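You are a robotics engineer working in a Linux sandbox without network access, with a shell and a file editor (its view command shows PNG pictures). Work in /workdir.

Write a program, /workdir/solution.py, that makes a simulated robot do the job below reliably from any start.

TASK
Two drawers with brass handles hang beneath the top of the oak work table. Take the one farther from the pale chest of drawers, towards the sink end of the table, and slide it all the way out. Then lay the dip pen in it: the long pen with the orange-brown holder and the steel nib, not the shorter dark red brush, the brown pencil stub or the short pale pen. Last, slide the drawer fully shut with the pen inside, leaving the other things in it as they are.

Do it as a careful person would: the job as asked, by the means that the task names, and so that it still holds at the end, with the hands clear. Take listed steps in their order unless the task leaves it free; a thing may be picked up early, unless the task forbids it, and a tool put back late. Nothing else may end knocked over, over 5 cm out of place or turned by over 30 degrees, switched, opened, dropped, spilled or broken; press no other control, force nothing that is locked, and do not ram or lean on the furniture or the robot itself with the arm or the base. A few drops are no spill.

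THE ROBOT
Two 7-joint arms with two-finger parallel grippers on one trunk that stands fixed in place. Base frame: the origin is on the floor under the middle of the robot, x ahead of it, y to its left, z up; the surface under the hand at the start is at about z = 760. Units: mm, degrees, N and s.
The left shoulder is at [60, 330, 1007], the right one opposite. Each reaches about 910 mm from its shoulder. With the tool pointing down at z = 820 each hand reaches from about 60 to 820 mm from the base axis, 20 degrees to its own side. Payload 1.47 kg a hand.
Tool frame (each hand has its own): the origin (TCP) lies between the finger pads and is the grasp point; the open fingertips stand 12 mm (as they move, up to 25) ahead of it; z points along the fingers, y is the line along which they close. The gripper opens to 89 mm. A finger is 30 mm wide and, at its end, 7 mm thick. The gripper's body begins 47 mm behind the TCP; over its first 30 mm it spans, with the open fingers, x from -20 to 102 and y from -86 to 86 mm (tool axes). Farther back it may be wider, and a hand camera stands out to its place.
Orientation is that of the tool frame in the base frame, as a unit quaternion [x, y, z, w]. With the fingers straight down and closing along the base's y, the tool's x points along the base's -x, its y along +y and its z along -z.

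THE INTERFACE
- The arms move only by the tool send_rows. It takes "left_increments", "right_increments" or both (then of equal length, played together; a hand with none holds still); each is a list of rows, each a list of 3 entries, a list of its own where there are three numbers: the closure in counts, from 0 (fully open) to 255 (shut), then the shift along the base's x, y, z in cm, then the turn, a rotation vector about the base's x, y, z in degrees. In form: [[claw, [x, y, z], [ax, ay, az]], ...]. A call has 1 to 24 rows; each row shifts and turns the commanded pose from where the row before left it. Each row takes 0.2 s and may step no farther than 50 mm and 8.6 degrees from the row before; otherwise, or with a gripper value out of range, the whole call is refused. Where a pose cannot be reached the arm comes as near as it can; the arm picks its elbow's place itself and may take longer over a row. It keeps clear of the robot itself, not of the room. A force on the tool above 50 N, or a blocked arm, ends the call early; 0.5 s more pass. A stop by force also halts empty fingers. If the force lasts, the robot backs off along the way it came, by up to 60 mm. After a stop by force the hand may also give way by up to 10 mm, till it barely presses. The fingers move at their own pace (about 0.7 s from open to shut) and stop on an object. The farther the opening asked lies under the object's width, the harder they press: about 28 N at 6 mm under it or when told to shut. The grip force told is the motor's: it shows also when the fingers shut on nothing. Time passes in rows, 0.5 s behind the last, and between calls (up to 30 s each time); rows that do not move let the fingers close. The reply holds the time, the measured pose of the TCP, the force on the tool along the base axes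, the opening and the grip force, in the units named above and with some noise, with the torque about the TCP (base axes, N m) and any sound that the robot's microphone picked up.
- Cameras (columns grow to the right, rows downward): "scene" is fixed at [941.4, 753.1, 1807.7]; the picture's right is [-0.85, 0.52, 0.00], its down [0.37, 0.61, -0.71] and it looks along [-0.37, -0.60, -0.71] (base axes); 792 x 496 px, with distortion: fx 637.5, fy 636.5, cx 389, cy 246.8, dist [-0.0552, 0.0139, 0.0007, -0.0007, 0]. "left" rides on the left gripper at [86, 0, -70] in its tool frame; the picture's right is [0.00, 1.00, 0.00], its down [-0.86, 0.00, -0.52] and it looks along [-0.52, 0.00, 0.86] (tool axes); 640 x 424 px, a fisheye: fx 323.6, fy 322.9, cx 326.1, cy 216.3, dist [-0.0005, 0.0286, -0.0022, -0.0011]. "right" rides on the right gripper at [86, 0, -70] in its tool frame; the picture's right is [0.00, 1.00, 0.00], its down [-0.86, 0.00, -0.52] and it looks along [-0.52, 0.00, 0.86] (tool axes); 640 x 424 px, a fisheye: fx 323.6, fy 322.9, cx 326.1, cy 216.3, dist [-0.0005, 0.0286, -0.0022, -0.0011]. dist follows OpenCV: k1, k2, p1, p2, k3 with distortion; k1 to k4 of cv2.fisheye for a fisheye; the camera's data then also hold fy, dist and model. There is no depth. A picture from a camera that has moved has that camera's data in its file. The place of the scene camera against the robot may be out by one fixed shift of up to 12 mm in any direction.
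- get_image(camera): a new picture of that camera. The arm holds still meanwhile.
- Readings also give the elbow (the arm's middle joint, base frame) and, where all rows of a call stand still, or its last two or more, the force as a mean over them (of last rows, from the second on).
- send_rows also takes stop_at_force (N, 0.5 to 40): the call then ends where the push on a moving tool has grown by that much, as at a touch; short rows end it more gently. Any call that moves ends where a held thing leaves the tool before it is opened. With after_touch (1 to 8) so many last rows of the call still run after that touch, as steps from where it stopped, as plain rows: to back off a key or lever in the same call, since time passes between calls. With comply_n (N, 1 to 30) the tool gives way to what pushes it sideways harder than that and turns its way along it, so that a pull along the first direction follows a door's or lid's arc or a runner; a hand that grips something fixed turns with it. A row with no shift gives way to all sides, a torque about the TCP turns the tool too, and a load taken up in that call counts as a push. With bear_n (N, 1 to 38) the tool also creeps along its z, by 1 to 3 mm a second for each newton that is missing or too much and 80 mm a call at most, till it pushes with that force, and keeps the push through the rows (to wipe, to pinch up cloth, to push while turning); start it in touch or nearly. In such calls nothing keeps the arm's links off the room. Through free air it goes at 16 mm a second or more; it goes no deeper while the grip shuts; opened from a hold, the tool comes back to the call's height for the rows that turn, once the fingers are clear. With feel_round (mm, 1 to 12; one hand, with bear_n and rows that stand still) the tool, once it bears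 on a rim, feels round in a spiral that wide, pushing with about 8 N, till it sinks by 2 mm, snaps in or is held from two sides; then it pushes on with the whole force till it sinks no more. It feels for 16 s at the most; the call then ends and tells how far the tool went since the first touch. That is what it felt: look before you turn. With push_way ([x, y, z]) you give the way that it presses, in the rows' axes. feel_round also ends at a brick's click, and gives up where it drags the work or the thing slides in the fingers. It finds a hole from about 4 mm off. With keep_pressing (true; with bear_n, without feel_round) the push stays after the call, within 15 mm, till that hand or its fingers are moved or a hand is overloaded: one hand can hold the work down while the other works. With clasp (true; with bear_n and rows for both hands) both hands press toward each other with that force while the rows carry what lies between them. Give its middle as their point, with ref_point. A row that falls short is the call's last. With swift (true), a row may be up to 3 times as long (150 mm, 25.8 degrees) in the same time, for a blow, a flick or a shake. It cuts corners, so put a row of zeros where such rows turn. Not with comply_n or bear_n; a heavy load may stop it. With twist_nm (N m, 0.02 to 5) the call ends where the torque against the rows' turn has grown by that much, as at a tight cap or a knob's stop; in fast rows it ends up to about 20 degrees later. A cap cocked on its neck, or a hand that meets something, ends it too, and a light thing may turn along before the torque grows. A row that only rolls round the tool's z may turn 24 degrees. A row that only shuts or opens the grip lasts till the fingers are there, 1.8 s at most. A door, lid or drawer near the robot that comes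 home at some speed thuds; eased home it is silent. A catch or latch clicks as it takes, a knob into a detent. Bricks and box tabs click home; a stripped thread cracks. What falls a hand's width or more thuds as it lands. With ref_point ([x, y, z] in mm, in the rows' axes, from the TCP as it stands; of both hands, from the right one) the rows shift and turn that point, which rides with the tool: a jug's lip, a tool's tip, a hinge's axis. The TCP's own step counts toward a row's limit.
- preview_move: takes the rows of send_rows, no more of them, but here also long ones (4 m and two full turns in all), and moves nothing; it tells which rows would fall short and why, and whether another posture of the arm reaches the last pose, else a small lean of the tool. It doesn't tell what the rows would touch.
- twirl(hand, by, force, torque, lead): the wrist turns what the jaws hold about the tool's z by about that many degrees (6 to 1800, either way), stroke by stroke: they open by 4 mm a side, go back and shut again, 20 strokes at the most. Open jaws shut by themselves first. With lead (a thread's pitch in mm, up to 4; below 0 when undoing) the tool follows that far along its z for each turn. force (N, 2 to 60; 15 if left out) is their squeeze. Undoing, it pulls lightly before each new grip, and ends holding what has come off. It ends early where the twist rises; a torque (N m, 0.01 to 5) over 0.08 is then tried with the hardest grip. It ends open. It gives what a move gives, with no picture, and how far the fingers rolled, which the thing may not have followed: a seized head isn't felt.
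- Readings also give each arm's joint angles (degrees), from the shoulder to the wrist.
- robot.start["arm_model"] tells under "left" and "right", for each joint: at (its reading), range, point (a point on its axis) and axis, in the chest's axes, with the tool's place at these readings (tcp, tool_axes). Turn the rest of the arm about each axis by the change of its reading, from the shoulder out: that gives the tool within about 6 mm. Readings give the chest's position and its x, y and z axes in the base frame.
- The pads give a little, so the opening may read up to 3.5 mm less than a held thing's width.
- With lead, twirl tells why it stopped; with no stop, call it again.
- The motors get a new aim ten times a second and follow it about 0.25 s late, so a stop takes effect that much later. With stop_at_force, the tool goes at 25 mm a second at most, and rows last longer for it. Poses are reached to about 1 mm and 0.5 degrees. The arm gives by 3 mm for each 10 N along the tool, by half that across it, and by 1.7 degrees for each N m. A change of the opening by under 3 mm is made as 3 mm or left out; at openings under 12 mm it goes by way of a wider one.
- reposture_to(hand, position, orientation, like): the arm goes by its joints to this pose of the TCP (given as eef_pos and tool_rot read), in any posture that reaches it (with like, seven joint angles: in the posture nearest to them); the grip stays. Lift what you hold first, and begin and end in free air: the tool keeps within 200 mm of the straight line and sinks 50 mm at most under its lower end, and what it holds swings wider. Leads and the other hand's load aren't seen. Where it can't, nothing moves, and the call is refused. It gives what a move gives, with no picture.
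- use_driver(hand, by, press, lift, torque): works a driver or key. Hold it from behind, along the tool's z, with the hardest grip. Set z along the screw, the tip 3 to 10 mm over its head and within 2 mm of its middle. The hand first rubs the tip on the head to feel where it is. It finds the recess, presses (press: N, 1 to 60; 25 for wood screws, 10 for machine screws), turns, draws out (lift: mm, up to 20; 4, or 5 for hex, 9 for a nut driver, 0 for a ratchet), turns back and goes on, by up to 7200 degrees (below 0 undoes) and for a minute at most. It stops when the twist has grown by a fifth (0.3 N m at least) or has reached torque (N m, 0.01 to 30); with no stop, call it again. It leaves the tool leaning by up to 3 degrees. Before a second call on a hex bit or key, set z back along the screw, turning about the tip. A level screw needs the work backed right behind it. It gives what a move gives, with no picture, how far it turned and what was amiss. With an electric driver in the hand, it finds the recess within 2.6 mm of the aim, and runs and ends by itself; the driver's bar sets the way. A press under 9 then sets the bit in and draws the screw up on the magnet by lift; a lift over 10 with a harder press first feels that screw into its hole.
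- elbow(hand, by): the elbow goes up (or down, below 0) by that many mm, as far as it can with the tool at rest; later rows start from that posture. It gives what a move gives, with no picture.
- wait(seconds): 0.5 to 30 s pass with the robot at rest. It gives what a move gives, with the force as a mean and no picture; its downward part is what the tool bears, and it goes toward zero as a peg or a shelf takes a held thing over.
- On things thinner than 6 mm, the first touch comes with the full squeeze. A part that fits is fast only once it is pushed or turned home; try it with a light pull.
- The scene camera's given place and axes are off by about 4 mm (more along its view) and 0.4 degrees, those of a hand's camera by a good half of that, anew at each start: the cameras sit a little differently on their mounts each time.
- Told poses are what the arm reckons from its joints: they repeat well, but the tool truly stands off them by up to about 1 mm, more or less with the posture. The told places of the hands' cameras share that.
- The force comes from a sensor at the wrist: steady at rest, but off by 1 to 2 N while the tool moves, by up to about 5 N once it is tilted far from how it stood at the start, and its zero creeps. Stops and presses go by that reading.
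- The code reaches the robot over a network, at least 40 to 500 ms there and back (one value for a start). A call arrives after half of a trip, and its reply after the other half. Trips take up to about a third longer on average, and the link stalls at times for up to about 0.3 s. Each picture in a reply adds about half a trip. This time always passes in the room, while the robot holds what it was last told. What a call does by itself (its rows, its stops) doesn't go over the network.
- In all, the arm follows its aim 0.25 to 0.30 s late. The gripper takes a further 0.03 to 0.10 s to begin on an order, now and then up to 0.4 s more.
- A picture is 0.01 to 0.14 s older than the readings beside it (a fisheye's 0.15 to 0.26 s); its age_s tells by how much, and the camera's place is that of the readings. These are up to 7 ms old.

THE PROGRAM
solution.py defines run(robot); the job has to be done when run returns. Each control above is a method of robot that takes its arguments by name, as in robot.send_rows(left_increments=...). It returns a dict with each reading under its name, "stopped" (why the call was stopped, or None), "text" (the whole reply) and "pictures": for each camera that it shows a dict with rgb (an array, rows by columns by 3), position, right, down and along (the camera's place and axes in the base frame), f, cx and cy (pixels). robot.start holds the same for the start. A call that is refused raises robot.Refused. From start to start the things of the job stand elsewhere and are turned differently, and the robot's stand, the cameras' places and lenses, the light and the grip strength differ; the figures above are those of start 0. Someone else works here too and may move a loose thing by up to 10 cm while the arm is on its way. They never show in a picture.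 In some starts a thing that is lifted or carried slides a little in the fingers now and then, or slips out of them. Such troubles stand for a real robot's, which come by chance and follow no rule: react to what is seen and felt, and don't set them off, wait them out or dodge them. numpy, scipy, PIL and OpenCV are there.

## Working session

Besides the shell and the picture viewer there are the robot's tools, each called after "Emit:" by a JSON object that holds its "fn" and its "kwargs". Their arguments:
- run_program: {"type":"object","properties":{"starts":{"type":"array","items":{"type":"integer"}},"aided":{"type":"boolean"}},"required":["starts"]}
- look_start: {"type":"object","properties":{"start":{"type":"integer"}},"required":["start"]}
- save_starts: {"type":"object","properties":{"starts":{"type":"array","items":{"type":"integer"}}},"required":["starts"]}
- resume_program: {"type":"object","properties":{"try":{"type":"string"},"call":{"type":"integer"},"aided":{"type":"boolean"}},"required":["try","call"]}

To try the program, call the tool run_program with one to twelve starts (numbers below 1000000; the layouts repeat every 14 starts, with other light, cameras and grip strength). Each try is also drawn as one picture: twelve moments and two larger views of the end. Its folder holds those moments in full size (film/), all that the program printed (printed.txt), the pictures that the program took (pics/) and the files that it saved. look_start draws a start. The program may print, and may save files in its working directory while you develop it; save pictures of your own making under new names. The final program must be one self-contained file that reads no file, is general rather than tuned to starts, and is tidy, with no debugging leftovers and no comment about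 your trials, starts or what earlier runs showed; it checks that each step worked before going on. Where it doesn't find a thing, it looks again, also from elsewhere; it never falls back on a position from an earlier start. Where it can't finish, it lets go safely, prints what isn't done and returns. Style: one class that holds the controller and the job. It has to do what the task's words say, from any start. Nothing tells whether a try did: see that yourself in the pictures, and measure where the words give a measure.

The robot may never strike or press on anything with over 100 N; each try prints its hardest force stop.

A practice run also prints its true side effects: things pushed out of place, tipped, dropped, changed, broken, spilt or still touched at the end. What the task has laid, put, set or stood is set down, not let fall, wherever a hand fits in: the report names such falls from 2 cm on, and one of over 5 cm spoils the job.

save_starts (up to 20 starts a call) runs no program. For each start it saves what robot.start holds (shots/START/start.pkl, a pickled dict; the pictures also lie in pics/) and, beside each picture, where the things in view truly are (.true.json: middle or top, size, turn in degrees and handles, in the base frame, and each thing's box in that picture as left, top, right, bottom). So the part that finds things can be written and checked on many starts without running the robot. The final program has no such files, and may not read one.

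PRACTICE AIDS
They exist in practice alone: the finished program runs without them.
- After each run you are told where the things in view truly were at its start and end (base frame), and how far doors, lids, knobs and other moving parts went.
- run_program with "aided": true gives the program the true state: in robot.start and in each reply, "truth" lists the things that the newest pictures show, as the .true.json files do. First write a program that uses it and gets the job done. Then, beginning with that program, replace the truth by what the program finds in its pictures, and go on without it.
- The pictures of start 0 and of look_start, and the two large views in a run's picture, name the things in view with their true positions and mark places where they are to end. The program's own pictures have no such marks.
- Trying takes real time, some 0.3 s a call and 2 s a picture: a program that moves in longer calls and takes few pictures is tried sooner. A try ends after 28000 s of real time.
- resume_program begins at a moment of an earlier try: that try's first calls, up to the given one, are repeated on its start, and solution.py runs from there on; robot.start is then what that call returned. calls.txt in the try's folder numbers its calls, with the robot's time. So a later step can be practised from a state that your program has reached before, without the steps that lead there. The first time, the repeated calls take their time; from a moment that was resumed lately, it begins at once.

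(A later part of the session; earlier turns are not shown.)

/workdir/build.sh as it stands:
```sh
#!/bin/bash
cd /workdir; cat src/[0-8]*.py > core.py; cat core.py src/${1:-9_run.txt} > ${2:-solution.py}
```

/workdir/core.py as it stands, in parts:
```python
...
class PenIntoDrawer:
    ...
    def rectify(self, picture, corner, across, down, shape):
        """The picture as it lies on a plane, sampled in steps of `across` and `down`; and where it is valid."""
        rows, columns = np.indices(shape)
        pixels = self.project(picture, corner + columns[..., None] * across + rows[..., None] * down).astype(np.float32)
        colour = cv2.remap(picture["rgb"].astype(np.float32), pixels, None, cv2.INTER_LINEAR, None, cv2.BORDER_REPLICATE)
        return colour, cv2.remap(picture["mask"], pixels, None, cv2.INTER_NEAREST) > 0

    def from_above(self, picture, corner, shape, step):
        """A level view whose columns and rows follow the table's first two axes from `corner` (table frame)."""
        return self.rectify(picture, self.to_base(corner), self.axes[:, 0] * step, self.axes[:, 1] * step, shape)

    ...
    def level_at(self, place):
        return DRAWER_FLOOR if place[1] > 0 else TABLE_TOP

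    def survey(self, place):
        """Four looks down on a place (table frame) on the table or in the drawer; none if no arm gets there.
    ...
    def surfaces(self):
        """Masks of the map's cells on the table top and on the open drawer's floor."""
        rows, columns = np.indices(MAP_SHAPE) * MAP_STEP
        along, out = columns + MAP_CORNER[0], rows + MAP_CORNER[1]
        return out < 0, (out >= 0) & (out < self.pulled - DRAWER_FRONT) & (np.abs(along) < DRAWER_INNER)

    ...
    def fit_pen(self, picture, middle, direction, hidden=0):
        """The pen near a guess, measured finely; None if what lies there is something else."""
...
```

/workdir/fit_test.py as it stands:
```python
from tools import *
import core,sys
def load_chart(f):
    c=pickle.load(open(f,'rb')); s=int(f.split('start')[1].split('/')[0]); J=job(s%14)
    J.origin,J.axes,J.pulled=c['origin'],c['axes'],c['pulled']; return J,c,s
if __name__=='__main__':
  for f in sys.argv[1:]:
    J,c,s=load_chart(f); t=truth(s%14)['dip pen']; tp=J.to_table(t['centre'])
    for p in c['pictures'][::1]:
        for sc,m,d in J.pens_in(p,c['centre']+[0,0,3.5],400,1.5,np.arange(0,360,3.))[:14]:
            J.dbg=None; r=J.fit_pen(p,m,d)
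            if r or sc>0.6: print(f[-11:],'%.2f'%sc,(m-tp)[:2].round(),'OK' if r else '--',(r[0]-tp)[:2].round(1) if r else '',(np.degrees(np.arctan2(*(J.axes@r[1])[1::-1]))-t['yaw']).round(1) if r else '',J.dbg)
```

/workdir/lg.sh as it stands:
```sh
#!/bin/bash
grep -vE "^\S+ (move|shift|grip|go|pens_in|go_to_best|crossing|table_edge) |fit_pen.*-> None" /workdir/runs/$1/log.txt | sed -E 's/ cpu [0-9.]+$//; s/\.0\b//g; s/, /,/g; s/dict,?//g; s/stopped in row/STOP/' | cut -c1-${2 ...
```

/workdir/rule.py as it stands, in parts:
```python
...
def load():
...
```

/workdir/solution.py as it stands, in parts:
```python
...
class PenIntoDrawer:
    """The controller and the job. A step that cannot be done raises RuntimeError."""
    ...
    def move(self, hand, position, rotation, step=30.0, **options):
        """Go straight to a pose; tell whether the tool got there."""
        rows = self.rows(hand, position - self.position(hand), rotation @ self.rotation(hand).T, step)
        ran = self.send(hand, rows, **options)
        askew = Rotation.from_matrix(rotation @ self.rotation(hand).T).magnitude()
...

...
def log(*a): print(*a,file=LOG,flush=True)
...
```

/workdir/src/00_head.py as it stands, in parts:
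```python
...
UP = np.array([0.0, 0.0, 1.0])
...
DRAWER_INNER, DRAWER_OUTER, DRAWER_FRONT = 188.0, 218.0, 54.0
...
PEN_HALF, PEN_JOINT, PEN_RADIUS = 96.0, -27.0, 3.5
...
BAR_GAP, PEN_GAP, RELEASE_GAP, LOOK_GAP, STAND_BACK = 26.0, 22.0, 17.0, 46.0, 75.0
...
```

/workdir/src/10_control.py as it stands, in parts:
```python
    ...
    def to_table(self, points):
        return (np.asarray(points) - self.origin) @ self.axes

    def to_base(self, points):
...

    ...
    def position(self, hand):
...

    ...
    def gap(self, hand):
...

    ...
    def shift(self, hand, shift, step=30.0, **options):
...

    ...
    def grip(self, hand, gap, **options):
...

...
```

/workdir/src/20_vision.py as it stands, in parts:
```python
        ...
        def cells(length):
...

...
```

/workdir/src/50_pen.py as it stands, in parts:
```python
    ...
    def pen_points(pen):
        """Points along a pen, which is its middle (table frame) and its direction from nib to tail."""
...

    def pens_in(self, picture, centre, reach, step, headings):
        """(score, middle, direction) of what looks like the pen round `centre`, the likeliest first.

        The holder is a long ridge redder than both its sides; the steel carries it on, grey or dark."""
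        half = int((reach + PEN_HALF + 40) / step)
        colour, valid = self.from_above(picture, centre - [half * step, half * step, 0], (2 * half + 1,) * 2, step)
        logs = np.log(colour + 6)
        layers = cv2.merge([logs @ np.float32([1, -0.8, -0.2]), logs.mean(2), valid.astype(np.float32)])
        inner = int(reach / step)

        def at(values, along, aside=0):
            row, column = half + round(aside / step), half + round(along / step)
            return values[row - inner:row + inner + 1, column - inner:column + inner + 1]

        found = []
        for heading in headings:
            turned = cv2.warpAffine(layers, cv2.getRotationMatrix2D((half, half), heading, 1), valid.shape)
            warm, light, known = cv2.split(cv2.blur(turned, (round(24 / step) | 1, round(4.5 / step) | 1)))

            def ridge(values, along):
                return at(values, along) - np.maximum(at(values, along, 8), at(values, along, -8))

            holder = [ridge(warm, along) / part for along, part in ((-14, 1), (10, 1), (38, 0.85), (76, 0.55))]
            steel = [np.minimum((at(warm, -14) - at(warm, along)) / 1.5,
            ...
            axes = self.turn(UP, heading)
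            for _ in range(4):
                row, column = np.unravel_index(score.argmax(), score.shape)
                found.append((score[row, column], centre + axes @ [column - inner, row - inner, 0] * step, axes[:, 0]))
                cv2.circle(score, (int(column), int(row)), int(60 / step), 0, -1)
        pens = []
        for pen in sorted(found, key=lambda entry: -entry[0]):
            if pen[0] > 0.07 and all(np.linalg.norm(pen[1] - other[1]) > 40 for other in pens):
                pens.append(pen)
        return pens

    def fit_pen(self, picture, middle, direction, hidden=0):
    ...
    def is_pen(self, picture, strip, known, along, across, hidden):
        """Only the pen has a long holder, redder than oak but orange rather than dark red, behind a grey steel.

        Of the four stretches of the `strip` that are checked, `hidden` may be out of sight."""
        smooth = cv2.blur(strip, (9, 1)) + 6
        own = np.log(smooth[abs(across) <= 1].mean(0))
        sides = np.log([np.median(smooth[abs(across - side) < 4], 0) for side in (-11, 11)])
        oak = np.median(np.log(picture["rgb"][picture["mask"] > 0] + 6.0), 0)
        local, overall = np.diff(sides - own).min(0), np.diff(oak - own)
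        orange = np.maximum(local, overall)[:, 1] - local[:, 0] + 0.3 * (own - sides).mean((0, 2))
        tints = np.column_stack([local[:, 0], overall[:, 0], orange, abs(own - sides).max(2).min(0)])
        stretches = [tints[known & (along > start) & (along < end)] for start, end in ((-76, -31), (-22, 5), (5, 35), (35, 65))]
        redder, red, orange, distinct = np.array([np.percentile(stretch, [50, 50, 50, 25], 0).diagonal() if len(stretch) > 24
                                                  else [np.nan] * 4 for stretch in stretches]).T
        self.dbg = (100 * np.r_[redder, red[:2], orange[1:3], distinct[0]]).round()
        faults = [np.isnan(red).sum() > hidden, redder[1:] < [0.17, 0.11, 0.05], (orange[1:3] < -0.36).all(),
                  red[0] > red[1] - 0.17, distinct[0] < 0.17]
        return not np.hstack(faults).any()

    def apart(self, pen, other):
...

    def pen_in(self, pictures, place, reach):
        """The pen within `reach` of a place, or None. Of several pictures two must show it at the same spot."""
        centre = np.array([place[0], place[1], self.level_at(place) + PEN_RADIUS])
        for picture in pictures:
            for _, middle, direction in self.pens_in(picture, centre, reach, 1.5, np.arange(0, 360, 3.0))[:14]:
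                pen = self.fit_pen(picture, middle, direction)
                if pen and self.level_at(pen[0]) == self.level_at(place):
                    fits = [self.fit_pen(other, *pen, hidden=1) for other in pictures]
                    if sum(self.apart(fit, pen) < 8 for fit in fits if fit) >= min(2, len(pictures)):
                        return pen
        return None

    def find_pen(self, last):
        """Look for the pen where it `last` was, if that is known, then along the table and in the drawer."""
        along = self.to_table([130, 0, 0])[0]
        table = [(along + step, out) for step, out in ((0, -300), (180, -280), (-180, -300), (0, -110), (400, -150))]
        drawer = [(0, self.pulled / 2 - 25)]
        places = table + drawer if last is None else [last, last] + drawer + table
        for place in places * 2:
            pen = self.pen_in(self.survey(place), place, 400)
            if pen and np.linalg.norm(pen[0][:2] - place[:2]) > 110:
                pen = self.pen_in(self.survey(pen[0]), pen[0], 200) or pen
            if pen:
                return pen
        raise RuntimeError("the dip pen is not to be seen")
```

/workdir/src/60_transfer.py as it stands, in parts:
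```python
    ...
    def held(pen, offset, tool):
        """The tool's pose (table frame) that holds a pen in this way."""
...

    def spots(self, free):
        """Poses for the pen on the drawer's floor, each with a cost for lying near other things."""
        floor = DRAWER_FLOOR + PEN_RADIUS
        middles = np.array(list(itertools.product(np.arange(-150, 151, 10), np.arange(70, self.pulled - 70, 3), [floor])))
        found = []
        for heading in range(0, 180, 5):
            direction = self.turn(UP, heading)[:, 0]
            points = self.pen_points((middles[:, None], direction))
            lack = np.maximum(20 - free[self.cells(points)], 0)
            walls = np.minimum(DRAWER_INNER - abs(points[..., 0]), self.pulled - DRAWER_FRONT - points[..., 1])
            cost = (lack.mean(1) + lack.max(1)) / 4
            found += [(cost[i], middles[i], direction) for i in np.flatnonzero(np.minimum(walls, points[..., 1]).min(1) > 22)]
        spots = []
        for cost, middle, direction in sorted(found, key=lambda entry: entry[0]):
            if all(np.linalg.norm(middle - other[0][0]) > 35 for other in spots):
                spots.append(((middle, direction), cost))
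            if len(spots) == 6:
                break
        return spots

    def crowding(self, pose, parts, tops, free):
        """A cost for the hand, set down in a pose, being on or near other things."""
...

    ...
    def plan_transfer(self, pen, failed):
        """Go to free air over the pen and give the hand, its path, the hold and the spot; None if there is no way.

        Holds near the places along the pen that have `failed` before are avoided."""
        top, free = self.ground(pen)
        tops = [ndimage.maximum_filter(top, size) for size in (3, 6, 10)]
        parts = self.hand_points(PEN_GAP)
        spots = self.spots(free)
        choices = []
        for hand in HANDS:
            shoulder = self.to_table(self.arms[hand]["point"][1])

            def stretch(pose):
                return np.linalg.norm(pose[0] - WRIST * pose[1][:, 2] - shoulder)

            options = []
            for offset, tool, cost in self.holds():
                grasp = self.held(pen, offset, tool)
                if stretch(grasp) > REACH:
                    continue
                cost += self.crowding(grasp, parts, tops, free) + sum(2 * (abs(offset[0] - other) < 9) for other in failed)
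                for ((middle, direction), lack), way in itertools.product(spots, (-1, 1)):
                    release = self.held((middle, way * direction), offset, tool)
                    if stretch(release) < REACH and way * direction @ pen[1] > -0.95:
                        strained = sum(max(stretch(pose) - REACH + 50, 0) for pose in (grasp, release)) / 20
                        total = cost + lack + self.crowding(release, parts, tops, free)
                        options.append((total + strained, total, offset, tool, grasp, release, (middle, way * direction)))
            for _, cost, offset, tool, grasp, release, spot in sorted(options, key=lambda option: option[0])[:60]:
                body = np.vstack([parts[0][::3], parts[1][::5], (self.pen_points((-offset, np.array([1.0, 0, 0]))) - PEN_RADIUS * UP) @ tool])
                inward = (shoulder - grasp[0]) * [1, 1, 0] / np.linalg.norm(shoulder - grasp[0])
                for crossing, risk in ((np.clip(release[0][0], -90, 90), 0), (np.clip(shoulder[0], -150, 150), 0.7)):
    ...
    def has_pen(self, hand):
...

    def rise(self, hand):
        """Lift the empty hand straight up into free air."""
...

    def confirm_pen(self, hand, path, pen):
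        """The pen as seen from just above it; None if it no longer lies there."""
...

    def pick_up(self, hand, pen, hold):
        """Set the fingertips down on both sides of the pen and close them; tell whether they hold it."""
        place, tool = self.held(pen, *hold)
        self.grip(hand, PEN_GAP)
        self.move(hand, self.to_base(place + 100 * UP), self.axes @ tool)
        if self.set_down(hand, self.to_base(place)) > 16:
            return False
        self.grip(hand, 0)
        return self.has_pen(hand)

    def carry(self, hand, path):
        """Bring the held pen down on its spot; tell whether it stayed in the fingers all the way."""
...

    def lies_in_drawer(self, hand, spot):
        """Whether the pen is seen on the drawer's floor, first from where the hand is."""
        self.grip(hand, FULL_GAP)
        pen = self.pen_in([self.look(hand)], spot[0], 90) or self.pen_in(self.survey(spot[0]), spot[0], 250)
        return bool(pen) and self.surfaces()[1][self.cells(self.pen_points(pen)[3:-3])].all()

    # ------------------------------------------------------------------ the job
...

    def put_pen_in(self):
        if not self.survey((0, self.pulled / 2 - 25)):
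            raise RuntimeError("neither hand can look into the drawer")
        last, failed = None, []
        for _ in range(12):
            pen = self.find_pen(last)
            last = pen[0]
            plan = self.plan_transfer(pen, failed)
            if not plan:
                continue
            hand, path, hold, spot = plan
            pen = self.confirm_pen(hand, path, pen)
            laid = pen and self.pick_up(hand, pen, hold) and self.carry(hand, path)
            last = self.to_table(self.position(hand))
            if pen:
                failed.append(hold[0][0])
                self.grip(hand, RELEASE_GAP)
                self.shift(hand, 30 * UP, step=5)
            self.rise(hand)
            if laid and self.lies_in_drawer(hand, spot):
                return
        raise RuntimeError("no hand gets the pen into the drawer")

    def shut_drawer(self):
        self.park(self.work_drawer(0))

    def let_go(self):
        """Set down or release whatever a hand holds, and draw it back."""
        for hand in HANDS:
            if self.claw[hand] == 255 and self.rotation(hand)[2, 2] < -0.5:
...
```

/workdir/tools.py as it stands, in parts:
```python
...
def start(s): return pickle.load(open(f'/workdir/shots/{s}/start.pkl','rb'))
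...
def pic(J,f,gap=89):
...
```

```bash
cd /workdir && cat cands.py; python3 - <<'E'
import json,glob
for s in (0,9):
    f=glob.glob('shots/%d/pics/*scene.true.json'%s)[0]
    d=json.load(open(f))
    items=d if isinstance(d,list) else d.get('things',d)
    for t in items:
        if any(k in str(t.get('name','')) for k in ('pen','brush')): print(s,{k:v for k,v in t.items() if k!='box'})
E
ls runs/*/chart*.pkl | wc -l
```

```text
from fit_test import *
import os
from multiprocessing import Pool
cv2.setNumThreads(1)
def work(f):
    out=f.replace('chart','cand').replace('.pkl','.pk')
    if os.path.exists(out): return
    J,c,s=load_chart(f); res=[]
    def grab(picture,strip,known,along,across,hidden):
        keep.update(strip=strip.astype(np.float16),known=known,oak=np.median(np.log(picture["rgb"][picture["mask"] > 0] + 6.0), 0)); return True
    J.is_pen=grab
    for k,p in enumerate(c['pictures']):
        for sc,m,d in J.pens_in(p,c['centre']+[0,0,3.5],400,1.5,np.arange(0,360,3.))[:8]:
            keep={}; r=J.fit_pen(p,m,d)
            if r and J.level_at(r[0])==c['centre'][2]: res.append(dict(keep,f=f,k=k,score=sc,m=r[0],d=r[1],dist=np.linalg.norm(J.to_base(r[0])-p['position'])))
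    pickle.dump(res,open(out,'wb'))
if __name__=='__main__':
    with Pool(int(os.cpu_count())) as P: P.map(work,sorted(glob.glob('runs/*/chart*.pkl')),1)
0 {'name': 'pen drawer', 'centre': [906.0, -128.0, 665.0], 'handles': [[750.0, 28.0, 681.0]], 'moves': 'slides', 'axis': [-0.71, 0.71, 0.0], 'now': 0.0, 'shut_open': [0.0, 320.0]}
0 {'name': 'dip pen', 'centre': [588.0, -512.0, 764.0], 'size': [191.0, 8.0, 7.0], 'yaw': -116.0, 'tilt': 0, 'foot_top_z': [760.0, 767.0]}
0 {'name': 'brown pencil stub', 'centre': [470.0, -470.0, 762.0], 'size': [74.0, 4.0, 4.0], 'yaw': -135.0, 'tilt': 0, 'foot_top_z': [760.0, 764.0]}
0 {'name': 'fine red brush', 'centre': [513.0, -513.0, 761.0], 'size': [147.0, 3.0, 3.0], 'yaw': -135.0, 'tilt': 0, 'foot_top_z': [760.0, 763.0]}
0 {'name': 'quill pen', 'centre': [379.0, -604.0, 763.0], 'size': [110.0, 7.0, 6.0], 'yaw': -135.0, 'tilt': 0, 'foot_top_z': [760.0, 766.0]}
9 {'name': 'pen drawer', 'centre': [906.0, -128.0, 665.0], 'handles': [[750.0, 28.0, 681.0]], 'moves': 'slides', 'axis': [-0.71, 0.71, 0.0], 'now': 0.0, 'shut_open': [0.0, 320.0]}
9 {'name': 'dip pen', 'centre': [653.0, -391.0, 764.0], 'size': [191.0, 8.0, 7.0], 'yaw': 139.0, 'tilt': 0, 'foot_top_z': [760.0, 767.0]}
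9 {'name': 'brown pencil stub', 'centre': [470.0, -470.0, 762.0], 'size': [74.0, 4.0, 4.0], 'yaw': -135.0, 'tilt': 0, 'foot_top_z': [760.0, 764.0]}
9 {'name': 'fine red brush', 'centre': [513.0, -513.0, 761.0], 'size': [147.0, 3.0, 3.0], 'yaw': -135.0, 'tilt': 0, 'foot_top_z': [760.0, 763.0]}
81
```

```bash
cd /workdir && ls runs/*/cand*.pk | wc -l; echo '{"010_start11":[[-240,-237]],"010_start12":[[-329,-208]]}' > extra.json; ./lg.sh 010_start6 150 | grep find_pen; ./build.sh 9_log.txt /tmp/x.py; time python3 cands.py; python3 rule.py
```

```text
57
118 find_pen (None)  -> ([-357.5,-327.7,763.5],[0.91,-0.42,0]) 
185.6 find_pen ([-346.5,-332.6,822.6])  -> ([-352.8,-328.4,763.5],[0.91,-0.42,0]) 
base score dist r1 r2 r3 dred distinct distw y-r y-r+lum width yw-rw lum
pen 156
[[   0   12  286   20   14    7    4   21   18  -18  -31   58  -14 -159]
 [ 100   21  287   23   25   13   23   27   25   -9  -28   71  -11 -138]
 [ 100   29  289   26   28   18   31   34   30    9  -11   76   -1 -122]
 [ 100   45  302   39   36   29   44   63   60   42   13   88   20  -88]
 [ 100   55  349   45   42   36   53   88   79   67   41   97   54  -62]
 [ 100   58  384   46   46   40   56  100   85   72   45  101   60  -37]
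 [ 100   62  418   49   48   44   59  127  101   87   57  109   67  -24]]
brush 114
[[ 100   16  287   21   24   27   18   17   16  -73 -111   58  -49 -171]
 [ 100   20  288   29   29   32   27   17   21  -62 -103   62  -42 -154]
 [ 100   30  289   36   41   41   33   19   24  -57  -97   65  -40 -141]
 [ 100   38  314   50   51   52   49   24   28  -36  -71   71  -26 -117]
 [ 100   51  398   72   79   80   71   32   37   -9  -44   75   -8  -86]
 [ 100   55  428   78   83   88   77   39   38   -3  -36   77   -4  -79]
 [ 100   56  487   88   95   92   86   54   43    8  -30   81    4  -72]]
other 20
[[ 100   10  338   19   18    8   17   17   16 -111 -125   36 -106 -141]
 [ 100   13  339   21   23    8   20   18   17 -108 -125   37  -99 -136]
 [ 100   17  341   28   30   14   25   21   19 -106 -124   56  -92 -101]
 [ 100   40  359   59   71   69   39   32   31  -81  -95   84  -71  -56]
 [ 100   59  438   77   96  112   64   59   55   40   13   96   18  -12]
 [ 100   63  524   83  104  121   66   78   61   71   42   98   59   -4]
 [ 100   64  598   89  105  124   66   91   67  103   75  101   99   -4]]
real	4m21.140s
user	8m25.924s
sys	0m4.670s
```

```bash
cd /workdir && python3 - <<'E'
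from fit_test import *
J,c,s=load_chart('runs/010_start12/chart1.pkl')
ims=[]
for p in c['pictures'][1:3]:
    col,val=J.from_above(p,np.array([-230,-10,646.]),(480,690),1/1.5)
    im=col.clip(0,255).astype(np.uint8).copy()
    f=lambda x,y:(int((x+230)*1.5),int((y+10)*1.5))
    cv2.line(im,f(-156,136),f(36,136),(0,255,0),1); cv2.rectangle(im,f(-188,0),f(188,266),(0,255,255),1)
    ims.append(im)
cv2.imwrite('/tmp/a.png',np.hstack(ims)[...,::-1])
E
```

```text
(no output)
```

View /tmp/a.png

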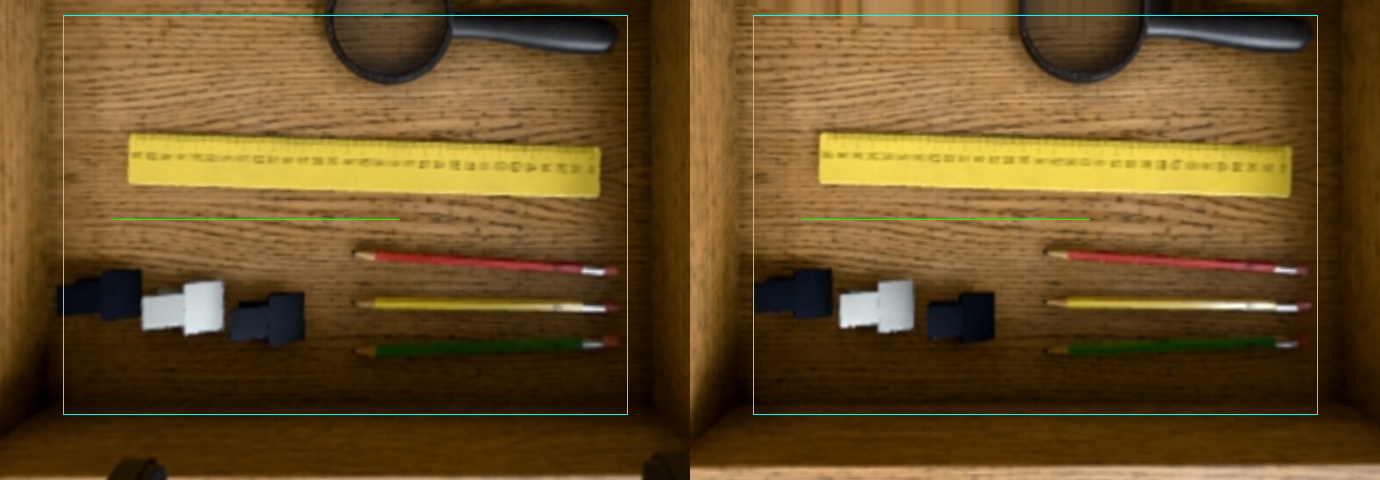

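```bash
cd /workdir && cat tools.py | head -60; cat runs/010_start12/pics/098_right.json | cut -c1-600
```

```text
import numpy as np, cv2, pickle, json, glob
from PIL import Image
def load_pic(png):
    p=json.load(open(png.replace('.png','.json')))
    p={k:(np.array(v) if isinstance(v,list) else v) for k,v in p.items()}
    p['rgb']=np.array(Image.open(png).convert('RGB')); return p
def project(p,P):
    d=np.asarray(P,float)-p['position']
    x,y,z=d@p['right'],d@p['down'],d@p['along']; k=p['dist']
    if p['model']=='fisheye':
        r=np.hypot(x,y)+1e-9; t=np.arctan2(r,z); t2=t*t
        s=t*(1+t2*(k[0]+t2*(k[1]+t2*(k[2]+t2*k[3]))))/r
        a,b=x*s,y*s; bad=t>1.35
    else:
        bad=z<1; z=np.maximum(z,1); a,b=x/z,y/z; r2=a*a+b*b; bad=bad|(r2>1.2)
        s=1+r2*(k[0]+r2*(k[1]+r2*k[4]))
        a,b=a*s+2*k[2]*a*b+k[3]*(r2+2*a*a), b*s+k[2]*(r2+2*b*b)+2*k[3]*a*b
    return np.where(bad[...,None],-1e4,np.stack([p['f']*a+p['cx'],p['fy']*b+p['cy']],-1))
def ray(p,uv):
    uv=np.asarray(uv,float).reshape(-1,1,2); K=np.array([[p['f'],0,p['cx']],[0,p['fy'],p['cy']],[0,0,1]])
    n=(cv2.fisheye.undistortPoints(uv,K,p['dist']) if p['model']=='fisheye' else cv2.undistortPoints(uv,K,p['dist'])).reshape(-1,2)
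    d=n[:,:1]*p['right']+n[:,1:]*p['down']+p['along']; return d/np.linalg.norm(d,axis=1,keepdims=True)
def ortho(p,o,a,b,w,h,res):
    i,j=np.meshgrid(np.arange(w),np.arange(h))
    P=np.array(o)+i[...,None]*res*np.array(a)+j[...,None]*res*np.array(b)
    uv=project(p,P).astype(np.float32)
    return cv2.remap(p['rgb'],uv[...,0],uv[...,1],cv2.INTER_CUBIC)
def truth(s):
    T={}
    for c in ['scene','left','right']:
        for t in json.load(open(f'/workdir/shots/{s}/pics/000_{c}.true.json'))['things']: T[t['name']]=t
    return T
def tframe(s):
    t=truth(s%14)['pen drawer']; n=np.array(t['axis']); n/=np.linalg.norm(n); u=np.array([n[1],-n[0],0]); h=np.array(t['handles'][0]); return h,u,n
def start(s): return pickle.load(open(f'/workdir/shots/{s}/start.pkl','rb'))
def montage(ims,cols,path,scale=1):
    ims=[cv2.resize(i,None,fx=scale,fy=scale,interpolation=cv2.INTER_AREA if scale<1 else cv2.INTER_CUBIC) if scale!=1 else i for i in ims]
    ims=[np.dstack([i]*3) if i.ndim==2 else i for i in ims]
    h=max(i.shape[0] for i in ims); w=max(i.shape[1] for i in ims); rows=-(-len(ims)//cols)
    W=np.zeros((rows*(h+2),cols*(w+2),3),np.uint8)
    for k,i in enumerate(ims): W[k//cols*(h+2):k//cols*(h+2)+i.shape[0],k%cols*(w+2):k%cols*(w+2)+i.shape[1]]=i
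    Image.fromarray(W).save(path)
def tri(obs):
    A=np.zeros((3,3));b=np.zeros(3)
    for p,uv in obs:
        d=ray(p,uv)[0]; M=np.eye(3)-np.outer(d,d); A+=M; b+=M@p['position']
    return np.linalg.solve(A,b)
class Fake:
    Refused=ValueError
    def __init__(s,d): s.start=d
def job(s,known=True):
    import core
    J=core.PenIntoDrawer(Fake(start(s)))
    if known:
        h,u,n=tframe(s); J.axes=np.column_stack([u,n,[0,0,1]]); J.origin=(h+10*n)*[1,1,0]
    return J

def pic(J,f,gap=89):
    p=load_pic(f); from scipy.spatial.transform import Rotation as Rot
    z=p['along']*.8555+p['down']*.5178; y=p['right']; R=np.column_stack([np.cross(y,z),y,z])
{"position": [714.7, -346.8, 970.3], "right": [0.8919, -0.4524, 0.0003], "down": [-0.3869, -0.7624, 0.5188], "along": [-0.2344, -0.4628, -0.855], "f": 323.6, "cx": 326.1, "cy": 216.3, "fy": 322.9, "dist": [-0.0005, 0.0286, -0.0022, -0.0011], "model": "fisheye", "age_s": 0.226}
```

```bash
cd /workdir && sed -n 60,70p tools.py; python3 - <<'E'
from fit_test import *
J,c,s=load_chart('runs/010_start12/chart2.pkl')
p=pic(J,'runs/010_start12/pics/098_right.png',45.5)
m,d=np.array([-309.9,-269.1,763.5]),np.array([0.95,0.31,0]); d/=np.linalg.norm(d)
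print(J.fit_pen(p,m,d,1))
a=np.cross([0,0,1],d)
col,val=J.rectify(p,J.to_base(m-130*d-20*a),J.axes@d/4,J.axes@a/4,(160,1040))
warm=np.log(cv2.GaussianBlur(col,(0,0),4)+6)@np.float32([1,-.8,-.2])
print((warm[72:88].mean(0)[::16]*100).round().astype(int))
im=col.clip(0,255).astype(np.uint8); im2=(im*(0.4+0.6*val[...,None])).astype(np.uint8)
for x in (-96,-27,0,96): cv2.line(im2,((x+130)*4,0),((x+130)*4,20),(0,255,0),1)
Image.fromarray(im2).save('/tmp/a.png')
E
```

```text
    z=p['along']*.8555+p['down']*.5178; y=p['right']; R=np.column_stack([np.cross(y,z),y,z])
    J.now=dict(J.now,right_eef_pos=p['position']-R@[86,0,-70],right_tool_rot=Rot.from_matrix(R).as_quat(),right_finger_gap=gap)
    return J.masked('right',p)
def showmap(J,u0=-850,u1=260,n0=-700,n1=300):
    import core
    r0,c0=J.cells(np.array([u0,n0,0.])); r1,c1=J.cells(np.array([u1,n1,0.]))
    h=J.clutter[r0:r1,c0:c1]; b=J.bare[r0:r1,c0:c1]
    im=cv2.applyColorMap(np.clip(np.sqrt(np.maximum(h,0)/120)*255,0,255).astype(np.uint8),cv2.COLORMAP_JET)[...,::-1].copy()
    im[h<=0]=np.where(b[h<=0,None],220,90); return im
(array([-333.96432831, -275.93171311,  763.5       ]), array([0.94650377, 0.32269275, 0.        ]))
[29 27 28 30 30 30 28 28 28 28 34 38 38 42 44 46 33 25 26 35 50 56 55 53
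 52 59 58 58 59 61 58 62 64 65 65 61 61 60 58 54 57 56 60 58 52 48 54 51
 49 43 41 40 37 37 33 26 24 22 21 21 21 21 21 21 21]
```

View /tmp/a.png

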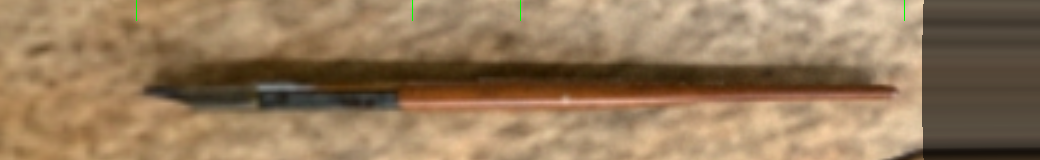

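```bash
cd /workdir && cp -r src src_bak_010 && python3 - <<'E'
import re
def sub(f,a,b):
    s=open(f).read(); assert s.count(a)==1,(f,a,s.count(a)); open(f,'w').write(s.replace(a,b))
f='src/50_pen.py'
sub(f,'''        Of the four stretches of the `strip` that are checked, `hidden` may be out of sight."""''',
'''        Of the four stretches of the `strip` that are checked, `hidden` may be out of sight or lost in glare."""''')
sub(f,'''        faults = [np.isnan(red).sum() > hidden, redder[1:] < [0.17, 0.11, 0.05], (orange[1:3] < -0.36).all(),
                  red[0] > red[1] - 0.17, distinct[0] < 0.17]
''','''        faults = [np.isnan(red).sum() + (redder[3] < 0.05) > hidden, redder[1:3] < [0.17, 0.11], redder[1:] > 0.65,
                  (orange[1:3] < -0.36).all(), red[0] > red[1] - 0.17, distinct[0] < 0.17]
''')
s=open(f).read()
i=s.index('    def pen_in(self'); 
s=s[:i]+'''    def pen_in(self, pictures, place, reach):
        """The pen within `reach` of a place, or None: what most pictures, and of several at least two, take for it."""
        centre = np.array([place[0], place[1], self.level_at(place) + PEN_RADIUS])
        best, most = None, min(2, len(pictures)) - 1
        for picture in pictures:
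            for _, middle, direction in self.pens_in(picture, centre, reach):
                pen = self.fit_pen(picture, middle, direction)
                if pen and self.level_at(pen[0]) == self.level_at(place):
                    fits = [self.fit_pen(other, *pen, hidden=1) for other in pictures]
                    votes = sum(self.apart(fit, pen) < 8 for fit in fits if fit)
                    if votes > most:
                        best, most = pen, votes
            if most == len(pictures):
                break
        return best

    def find_pen(self, last):
        """Look for the pen where it `last` was, if that is known, then along the table and in the drawer."""
        along = self.to_table([130, 0, 0])[0]
        table = [(along + step, out) for step, out in ((0, -300), (180, -280), (-180, -300), (0, -110), (400, -150))]
        drawer = [(0, self.pulled / 2 - 25)]
        places = table + drawer if last is None else [last, last] + drawer + table
        for place in places * 2:
            pen = self.pen_in(self.survey(place), place, 400)
            if pen and np.linalg.norm(pen[0][:2] - place[:2]) > 110:
                closer = self.survey(pen[0])
                pen = self.pen_in(closer, pen[0], 200) if closer else pen
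            if pen:
                return pen
        raise RuntimeError("the dip pen is not to be seen")

'''
s=s.replace('def pens_in(self, picture, centre, reach, step, headings):','def pens_in(self, picture, centre, reach, step=1.5):').replace('for heading in headings:','for heading in range(0, 360, 3):').replace('''                pens.append(pen)
        return pens
''','''                pens.append(pen)
        return pens[:14]
''')
open(f,'w').write(s)
f='src/60_transfer.py'
sub(f,'''            walls = np.minimum(DRAWER_INNER - abs(points[..., 0]), self.pulled - DRAWER_FRONT - points[..., 1])
            cost = (lack.mean(1) + lack.max(1)) / 4
            found += [(cost[i], middles[i], direction) for i in np.flatnonzero(np.minimum(walls, points[..., 1]).min(1) > 22)]
''','''            along, out = points[..., 0], points[..., 1]
            walls = np.min([DRAWER_INNER - abs(along), self.pulled - DRAWER_FRONT - out, out], (0, 2))
            cost = (lack.mean(1) + lack.max(1)) / 4 + np.maximum(70 - walls, 0) / 25
            found += [(cost[i], middles[i], direction) for i in np.flatnonzero(walls > 22)]
''')
sub(f,'Poses for the pen on the drawer\'s floor, each with a cost for lying near other things.','Poses for the pen on the drawer\'s floor, each with a cost for lying near other things or a wall.')
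sub(f,'Holds near the places along the pen that have `failed` before are avoided.','Holds that are like those that have `failed` are avoided.')
sub(f,'''                cost += self.crowding(grasp, parts, tops, free) + sum(2 * (abs(offset[0] - other) < 9) for other in failed)
''','''                cost += self.crowding(grasp, parts, tops, free)
                cost += sum(2 * (abs(offset[0] - old[0]) < 9) + (tool[0, 0] * axes[0, 0] > 0) for old, axes in failed)
''')
sub(f,'''tell whether they hold it."""
        place, tool = self.held(pen, *hold)''','''tell whether they hold a thing as thick."""
        place, tool = self.held(pen, *hold)''')
sub(f,'''        self.grip(hand, 0)
        return self.has_pen(hand)
''','''        self.grip(hand, 0)
        return self.has_pen(hand) and self.gap(hand) > 4
''')
sub(f,'''    def lies_in_drawer(self, hand, spot):''','''    def inside(self, pen):
        return self.surfaces()[1][self.cells(self.pen_points(pen)[3:-3])].all()

    def lies_in_drawer(self, hand, spot):''')
sub(f,'''        return bool(pen) and self.surfaces()[1][self.cells(self.pen_points(pen)[3:-3])].all()
''','''        return bool(pen) and self.inside(pen)
''')
s=open(f).read()
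i=s.index('    def put_pen_in(self'); j=s.index('    def shut_drawer')
s=s[:i]+'''    def put_pen_in(self):
        """Lay the pen in the drawer. One that slips on the way is looked for, taken up again and laid properly."""
        if not self.survey((0, self.pulled / 2 - 25)):
            raise RuntimeError("neither hand can look into the drawer")
        last, failed, found_inside = None, [], 0
        for _ in range(12):
            pen = self.find_pen(last)
            last = pen[0]
            found_inside += self.inside(pen)
            if found_inside > 3 and self.inside(pen):
                print("The pen stays as it came to lie in the drawer: no hand gets hold of it there.")
                return
            plan = self.plan_transfer(pen, failed)
            if not plan:
                continue
            hand, path, hold, spot = plan
            pen = self.confirm_pen(hand, path, pen)
            laid = pen and self.pick_up(hand, pen, hold) and self.carry(hand, path)
            last = self.to_table(self.position(hand))
            if pen:
                self.grip(hand, RELEASE_GAP)
                self.shift(hand, 30 * UP, step=5)
            self.rise(hand)
            if laid and self.lies_in_drawer(hand, spot):
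                return
            failed.append(hold)
        raise RuntimeError("no hand gets the pen into the drawer")

'''+s[j:]
open(f,'w').write(s)
E
sed -i 's/,400,1.5,np.arange(0,360,3.))/,400)/' fit_test.py cands.py; ./build.sh 9_log.txt; cat plan_test.py; tail -3 src/20_vision.py | cut -c1-60
```

```text
from tools import *
import core, time, sys
def true_map(J,s):
    T=truth(s); J.pulled=320.; J.bare[:]=True
    r,c=np.indices(core.MAP_SHAPE)*2.; P=J.to_base(np.dstack([c-1300,r-850,0*r]))
    for k,t in T.items():
        if 'size' not in t or k=='dip pen' or 'foot_top_z' not in t or t['foot_top_z'][0]<750 or t['foot_top_z'][0]>800 or max(t['size'])>600: continue
        a=np.radians(t['yaw']); d=np.array([np.cos(a),np.sin(a),0]); e=np.cross([0,0,1],d); Q=P-t['centre']
        m=(abs(Q@d)<t['size'][0]/2)&(abs(Q@e)<t['size'][1]/2)&(r<850)
        J.clutter[m]=np.maximum(J.clutter[m],t['foot_top_z'][1]-760); J.bare[m]=False
    u,n=c-1300,r-850
    J.bare[(n>0)&((n<45)|((n>75)&(n<115)&(u>-147)&(u<165))|((u>0)&(n>150))|((u<-35)&(n>170)&(n<210)))]=False
    t=T['dip pen']; a=np.radians(t['yaw']); return J.to_table(t['centre'])*[1,1,0]+[0,0,763.5], np.array([np.cos(a),np.sin(a),0])@J.axes
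if __name__=='__main__':
  for s in range(14):
    J=job(s); pen=true_map(J,s); J.go=lambda h,q:True; J.park=lambda h:None
    g=J.go_to_best; keep={}
    def gg(ch): keep['n']=len(ch); keep['c']=g(ch); return keep['c']
    J.go_to_best=gg; t=time.process_time()
    try:
        h,path,hold,spot=J.plan_transfer(pen,[])
        print(s,pen[0][:2].round(),pen[1][:2].round(1),keep['n'],h,'cost %.1f'%keep['c'][2],'s',hold[0].round(),hold[1][:,2].round(2),'spot',spot[0][:2],spot[1][:2].round(1),'z %.0f'%path[4][0][2],'cpu %.0f'%(time.process_time()-t))
    except RuntimeError as e: print(s,keep,e)
        bars = [bar for picture in pictures for bar in self.
        return np.mean(bars, 0) if bars and (np.ptp(bars, ax
```

```bash
cd /workdir && cp src/9_log.txt src/9_drop.txt && cat >> src/9_drop.txt <<'E'

_carry=PenIntoDrawer.carry
DROPPED=[]
def carry(self,hand,path):
    if DROPPED: return _carry(self,hand,path)
    DROPPED.append(1)
    self.shift(hand,(path[3][0]-self.position(hand))*UP,step=8)
    for pose in path[4:6]: self.move(hand,*pose,step=20)
    k=0.45+0.55*((self.robot.start['left_eef_pos'][0]*7.3)%1)
    log('DROP',k)
    self.move(hand,path[5][0]+(path[6][0]-path[5][0])*k,path[6][1],step=20)
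    self.grip(hand,25); self.grip(hand,0)
    return False
PenIntoDrawer.carry=carry
E
./build.sh 9_drop.txt && python3 -c "import ast;ast.parse(open('solution.py').read())"
```

```text
(no output)
```

Emit:
{"fn": "run_program", "kwargs": {"starts": [14,18,19]}}

```text
start 14: the program ran to its end; ended at 1345 s after 490 calls; force stops 0; side effects: dip pen was dropped, not set down; dip pen was let fall 15 cm into its place; picture: runs/011_start14/film.png
truly, at the start (base frame, mm): pen drawer middle [906.0, -128.0, 665.0], slid to 0.0 (shut 0.0, open 320.0); dip pen middle [588.0, -512.0, 764.0], turned -116.0 degrees; brown pencil stub middle [470.0, -470.0, 762.0], turned -135.0 degrees; fine red brush middle [513.0, -513.0, 761.0], turned -135.0 degrees
truly, at the end (base frame, mm): pen drawer middle [906.0, -128.0, 665.0], slid to -0.0 (shut 0.0, open 320.0); quill pen middle [379.0, -604.0, 763.0], turned -135.0 degrees; brown pencil stub middle [470.0, -470.0, 762.0], turned -135.0 degrees; fine red brush middle [513.0, -513.0, 761.0], turned -135.0 degrees; trial card middle [446.0, -707.0, 761.0], turned -139.0 degrees; slate inkstone middle [612.0, -661.0, 770.0], turned -135.0 degrees; supply drawer middle [412.0, -624.0, 665.0], slid to 0.0 (shut 0.0, open 320.0); embosser lever middle [288.0, -938.0, 969.0], turned to -0.0 degrees (shut 0.0, open 50.0); soapstone seal middle [573.0, -799.0, 794.0], turned -127.0 degrees
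truly, parts that move: pen drawer slides from 0 (shut) to 320 (open) mm: 0 at the start, 0 to 320 on the way, -0 at the end; supply drawer slides from 0 (shut) to 320 (open) mm: 0 at the start, 0 to 0 on the way, 0 at the end; embosser lever turns from 0 (shut) to 50 (open) degrees: -0 at the start, -0 to -0 on the way, -0 at the end; bulldog clip jaw turns from 0 (shut) to 32 (open) degrees: -0 at the start, -0 to -0 on the way, -0 at the end; bulldog clip jaw turns from 0 (shut) to 32 (open) degrees: -0 at the start, -0 to -0 on the way, -0 at the end; bulldog clip jaw turns from 0 (shut) to 32 (open) degrees: -0 at the start, -0 to -0 on the way, -0 at the end; colour box lid turns from 0 (shut) to 100 (open) degrees: -0 at the start, -0 to -0 on the way, -0 at the end; colour box drawer slides from 0 (shut) to 110 (open) mm: 0 at the start, 0 to 0 on the way, 0 at the end
The pen stays as it came to lie in the drawer: no hand gets hold of it there.
Done: the pen lies in the shut drawer.

start 18: the program ran to its end; ended at 793 s after 319 calls; force stops 0; side effects: none; picture: runs/011_start18/film.png
truly, at the start (base frame, mm): pen drawer middle [906.0, -128.0, 665.0], slid to 0.0 (shut 0.0, open 320.0); dip pen middle [731.0, -646.0, 764.0], turned 130.0 degrees; brown pencil stub middle [470.0, -470.0, 762.0], turned -135.0 degrees; fine red brush middle [513.0, -513.0, 761.0], turned -135.0 degrees
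truly, at the end (base frame, mm): pen drawer middle [906.0, -128.0, 665.0], slid to 0.0 (shut 0.0, open 320.0); quill pen middle [379.0, -604.0, 763.0], turned -135.0 degrees; brown pencil stub middle [470.0, -470.0, 762.0], turned -135.0 degrees; fine red brush middle [513.0, -513.0, 761.0], turned -135.0 degrees; trial card middle [446.0, -707.0, 761.0], turned -139.0 degrees; slate inkstone middle [612.0, -661.0, 770.0], turned -135.0 degrees; supply drawer middle [412.0, -624.0, 665.0], slid to 0.0 (shut 0.0, open 320.0); embosser lever middle [288.0, -938.0, 969.0], turned to -0.0 degrees (shut 0.0, open 50.0); soapstone seal middle [573.0, -799.0, 794.0], turned -127.0 degrees
truly, parts that move: pen drawer slides from 0 (shut) to 320 (open) mm: 0 at the start, 0 to 320 on the way, 0 at the end; supply drawer slides from 0 (shut) to 320 (open) mm: 0 at the start, 0 to 0 on the way, 0 at the end; embosser lever turns from 0 (shut) to 50 (open) degrees: -0 at the start, -0 to -0 on the way, -0 at the end; bulldog clip jaw turns from 0 (shut) to 32 (open) degrees: -0 at the start, -0 to -0 on the way, -0 at the end; bulldog clip jaw turns from 0 (shut) to 32 (open) degrees: -0 at the start, -0 to -0 on the way, -0 at the end; bulldog clip jaw turns from 0 (shut) to 32 (open) degrees: -0 at the start, -0 to -0 on the way, -0 at the end; bulldog clip jaw turns from 0 (shut) to 32 (open) degrees: -0 at the start, -0 to -0 on the way, -0 at the end; colour box lid turns from 0 (shut) to 100 (open) degrees: -0 at the start, -0 to -0 on the way, -0 at the end
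Done: the pen lies in the shut drawer.

start 19: the program ran to its end; ended at 439 s after 197 calls; force stops 0; side effects: dip pen was dropped, not set down; dip pen was let fall 14 cm into its place; picture: runs/011_start19/film.png
truly, at the start (base frame, mm): pen drawer middle [836.0, -199.0, 665.0], slid to 0.0 (shut 0.0, open 320.0); dip pen middle [662.0, -533.0, 764.0], turned -136.0 degrees; brown pencil stub middle [400.0, -541.0, 762.0], turned -135.0 degrees; fine red brush middle [442.0, -583.0, 761.0], turned -135.0 degrees; natural sponge middle [778.0, -530.0, 779.0]; cut glass dish middle [780.0, -528.0, 774.0], turned -135.0 degrees; watercolour block middle [861.0, -316.0, 765.0], turned -132.0 degrees; slant palette middle [714.0, -596.0, 772.0], turned -135.0 degrees; wooden cover middle [712.0, -597.0, 763.0], turned -135.0 degrees; gamboge lump middle [711.0, -612.0, 776.0], turned -135.0 degrees; right ribbon tab middle [668.0, -645.0, 763.0], turned to -1.0 degrees (shut 0.0, open 50.0); gilt ink stick middle [656.0, -651.0, 764.0], turned -135.0 degrees; brass hook middle [762.0, -636.0, 812.0], turned to -0.0 degrees (shut 0.0, open 80.0); brass drawer pull middle [765.0, -627.0, 779.0], turned to 0.0 degrees (shut 0.0, open 85.0)
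truly, at the end (base frame, mm): pen drawer middle [836.0, -199.0, 665.0], slid to -0.0 (shut 0.0, open 320.0); brown pencil stub middle [400.0, -541.0, 762.0], turned -135.0 degrees; fine red brush middle [442.0, -583.0, 761.0], turned -135.0 degrees; quill pen middle [308.0, -675.0, 763.0], turned -135.0 degrees; slate inkstone middle [541.0, -732.0, 770.0], turned -135.0 degrees; trial card middle [375.0, -778.0, 761.0], turned -139.0 degrees; gilt ink stick middle [656.0, -651.0, 764.0], turned -135.0 degrees; right ribbon tab middle [668.0, -645.0, 763.0], turned to -1.0 degrees (shut 0.0, open 50.0)
truly, parts that move: pen drawer slides from 0 (shut) to 320 (open) mm: 0 at the start, 0 to 320 on the way, -0 at the end; right ribbon tab turns from 0 (shut) to 50 (open) degrees: -1 at the start, -1 to -1 on the way, -1 at the end; brass hook turns from 0 (shut) to 80 (open) degrees: -0 at the start, -0 to -0 on the way, -0 at the end; brass drawer pull turns from 0 (shut) to 85 (open) degrees: 0 at the start, 0 to 0 on the way, 0 at the end; bulldog clip jaw turns from 0 (shut) to 32 (open) degrees: -0 at the start, -0 to -0 on the way, -0 at the end; bulldog clip jaw turns from 0 (shut) to 32 (open) degrees: -0 at the start, -0 to -0 on the way, -0 at the end; bulldog clip jaw turns from 0 (shut) to 32 (open) degrees: -0 at the start, -0 to -0 on the way, -0 at the end; colour box lid turns from 0 (shut) to 100 (open) degrees: -0 at the start, -0 to -0 on the way, -0 at the end
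Done: the pen lies in the shut drawer.
```

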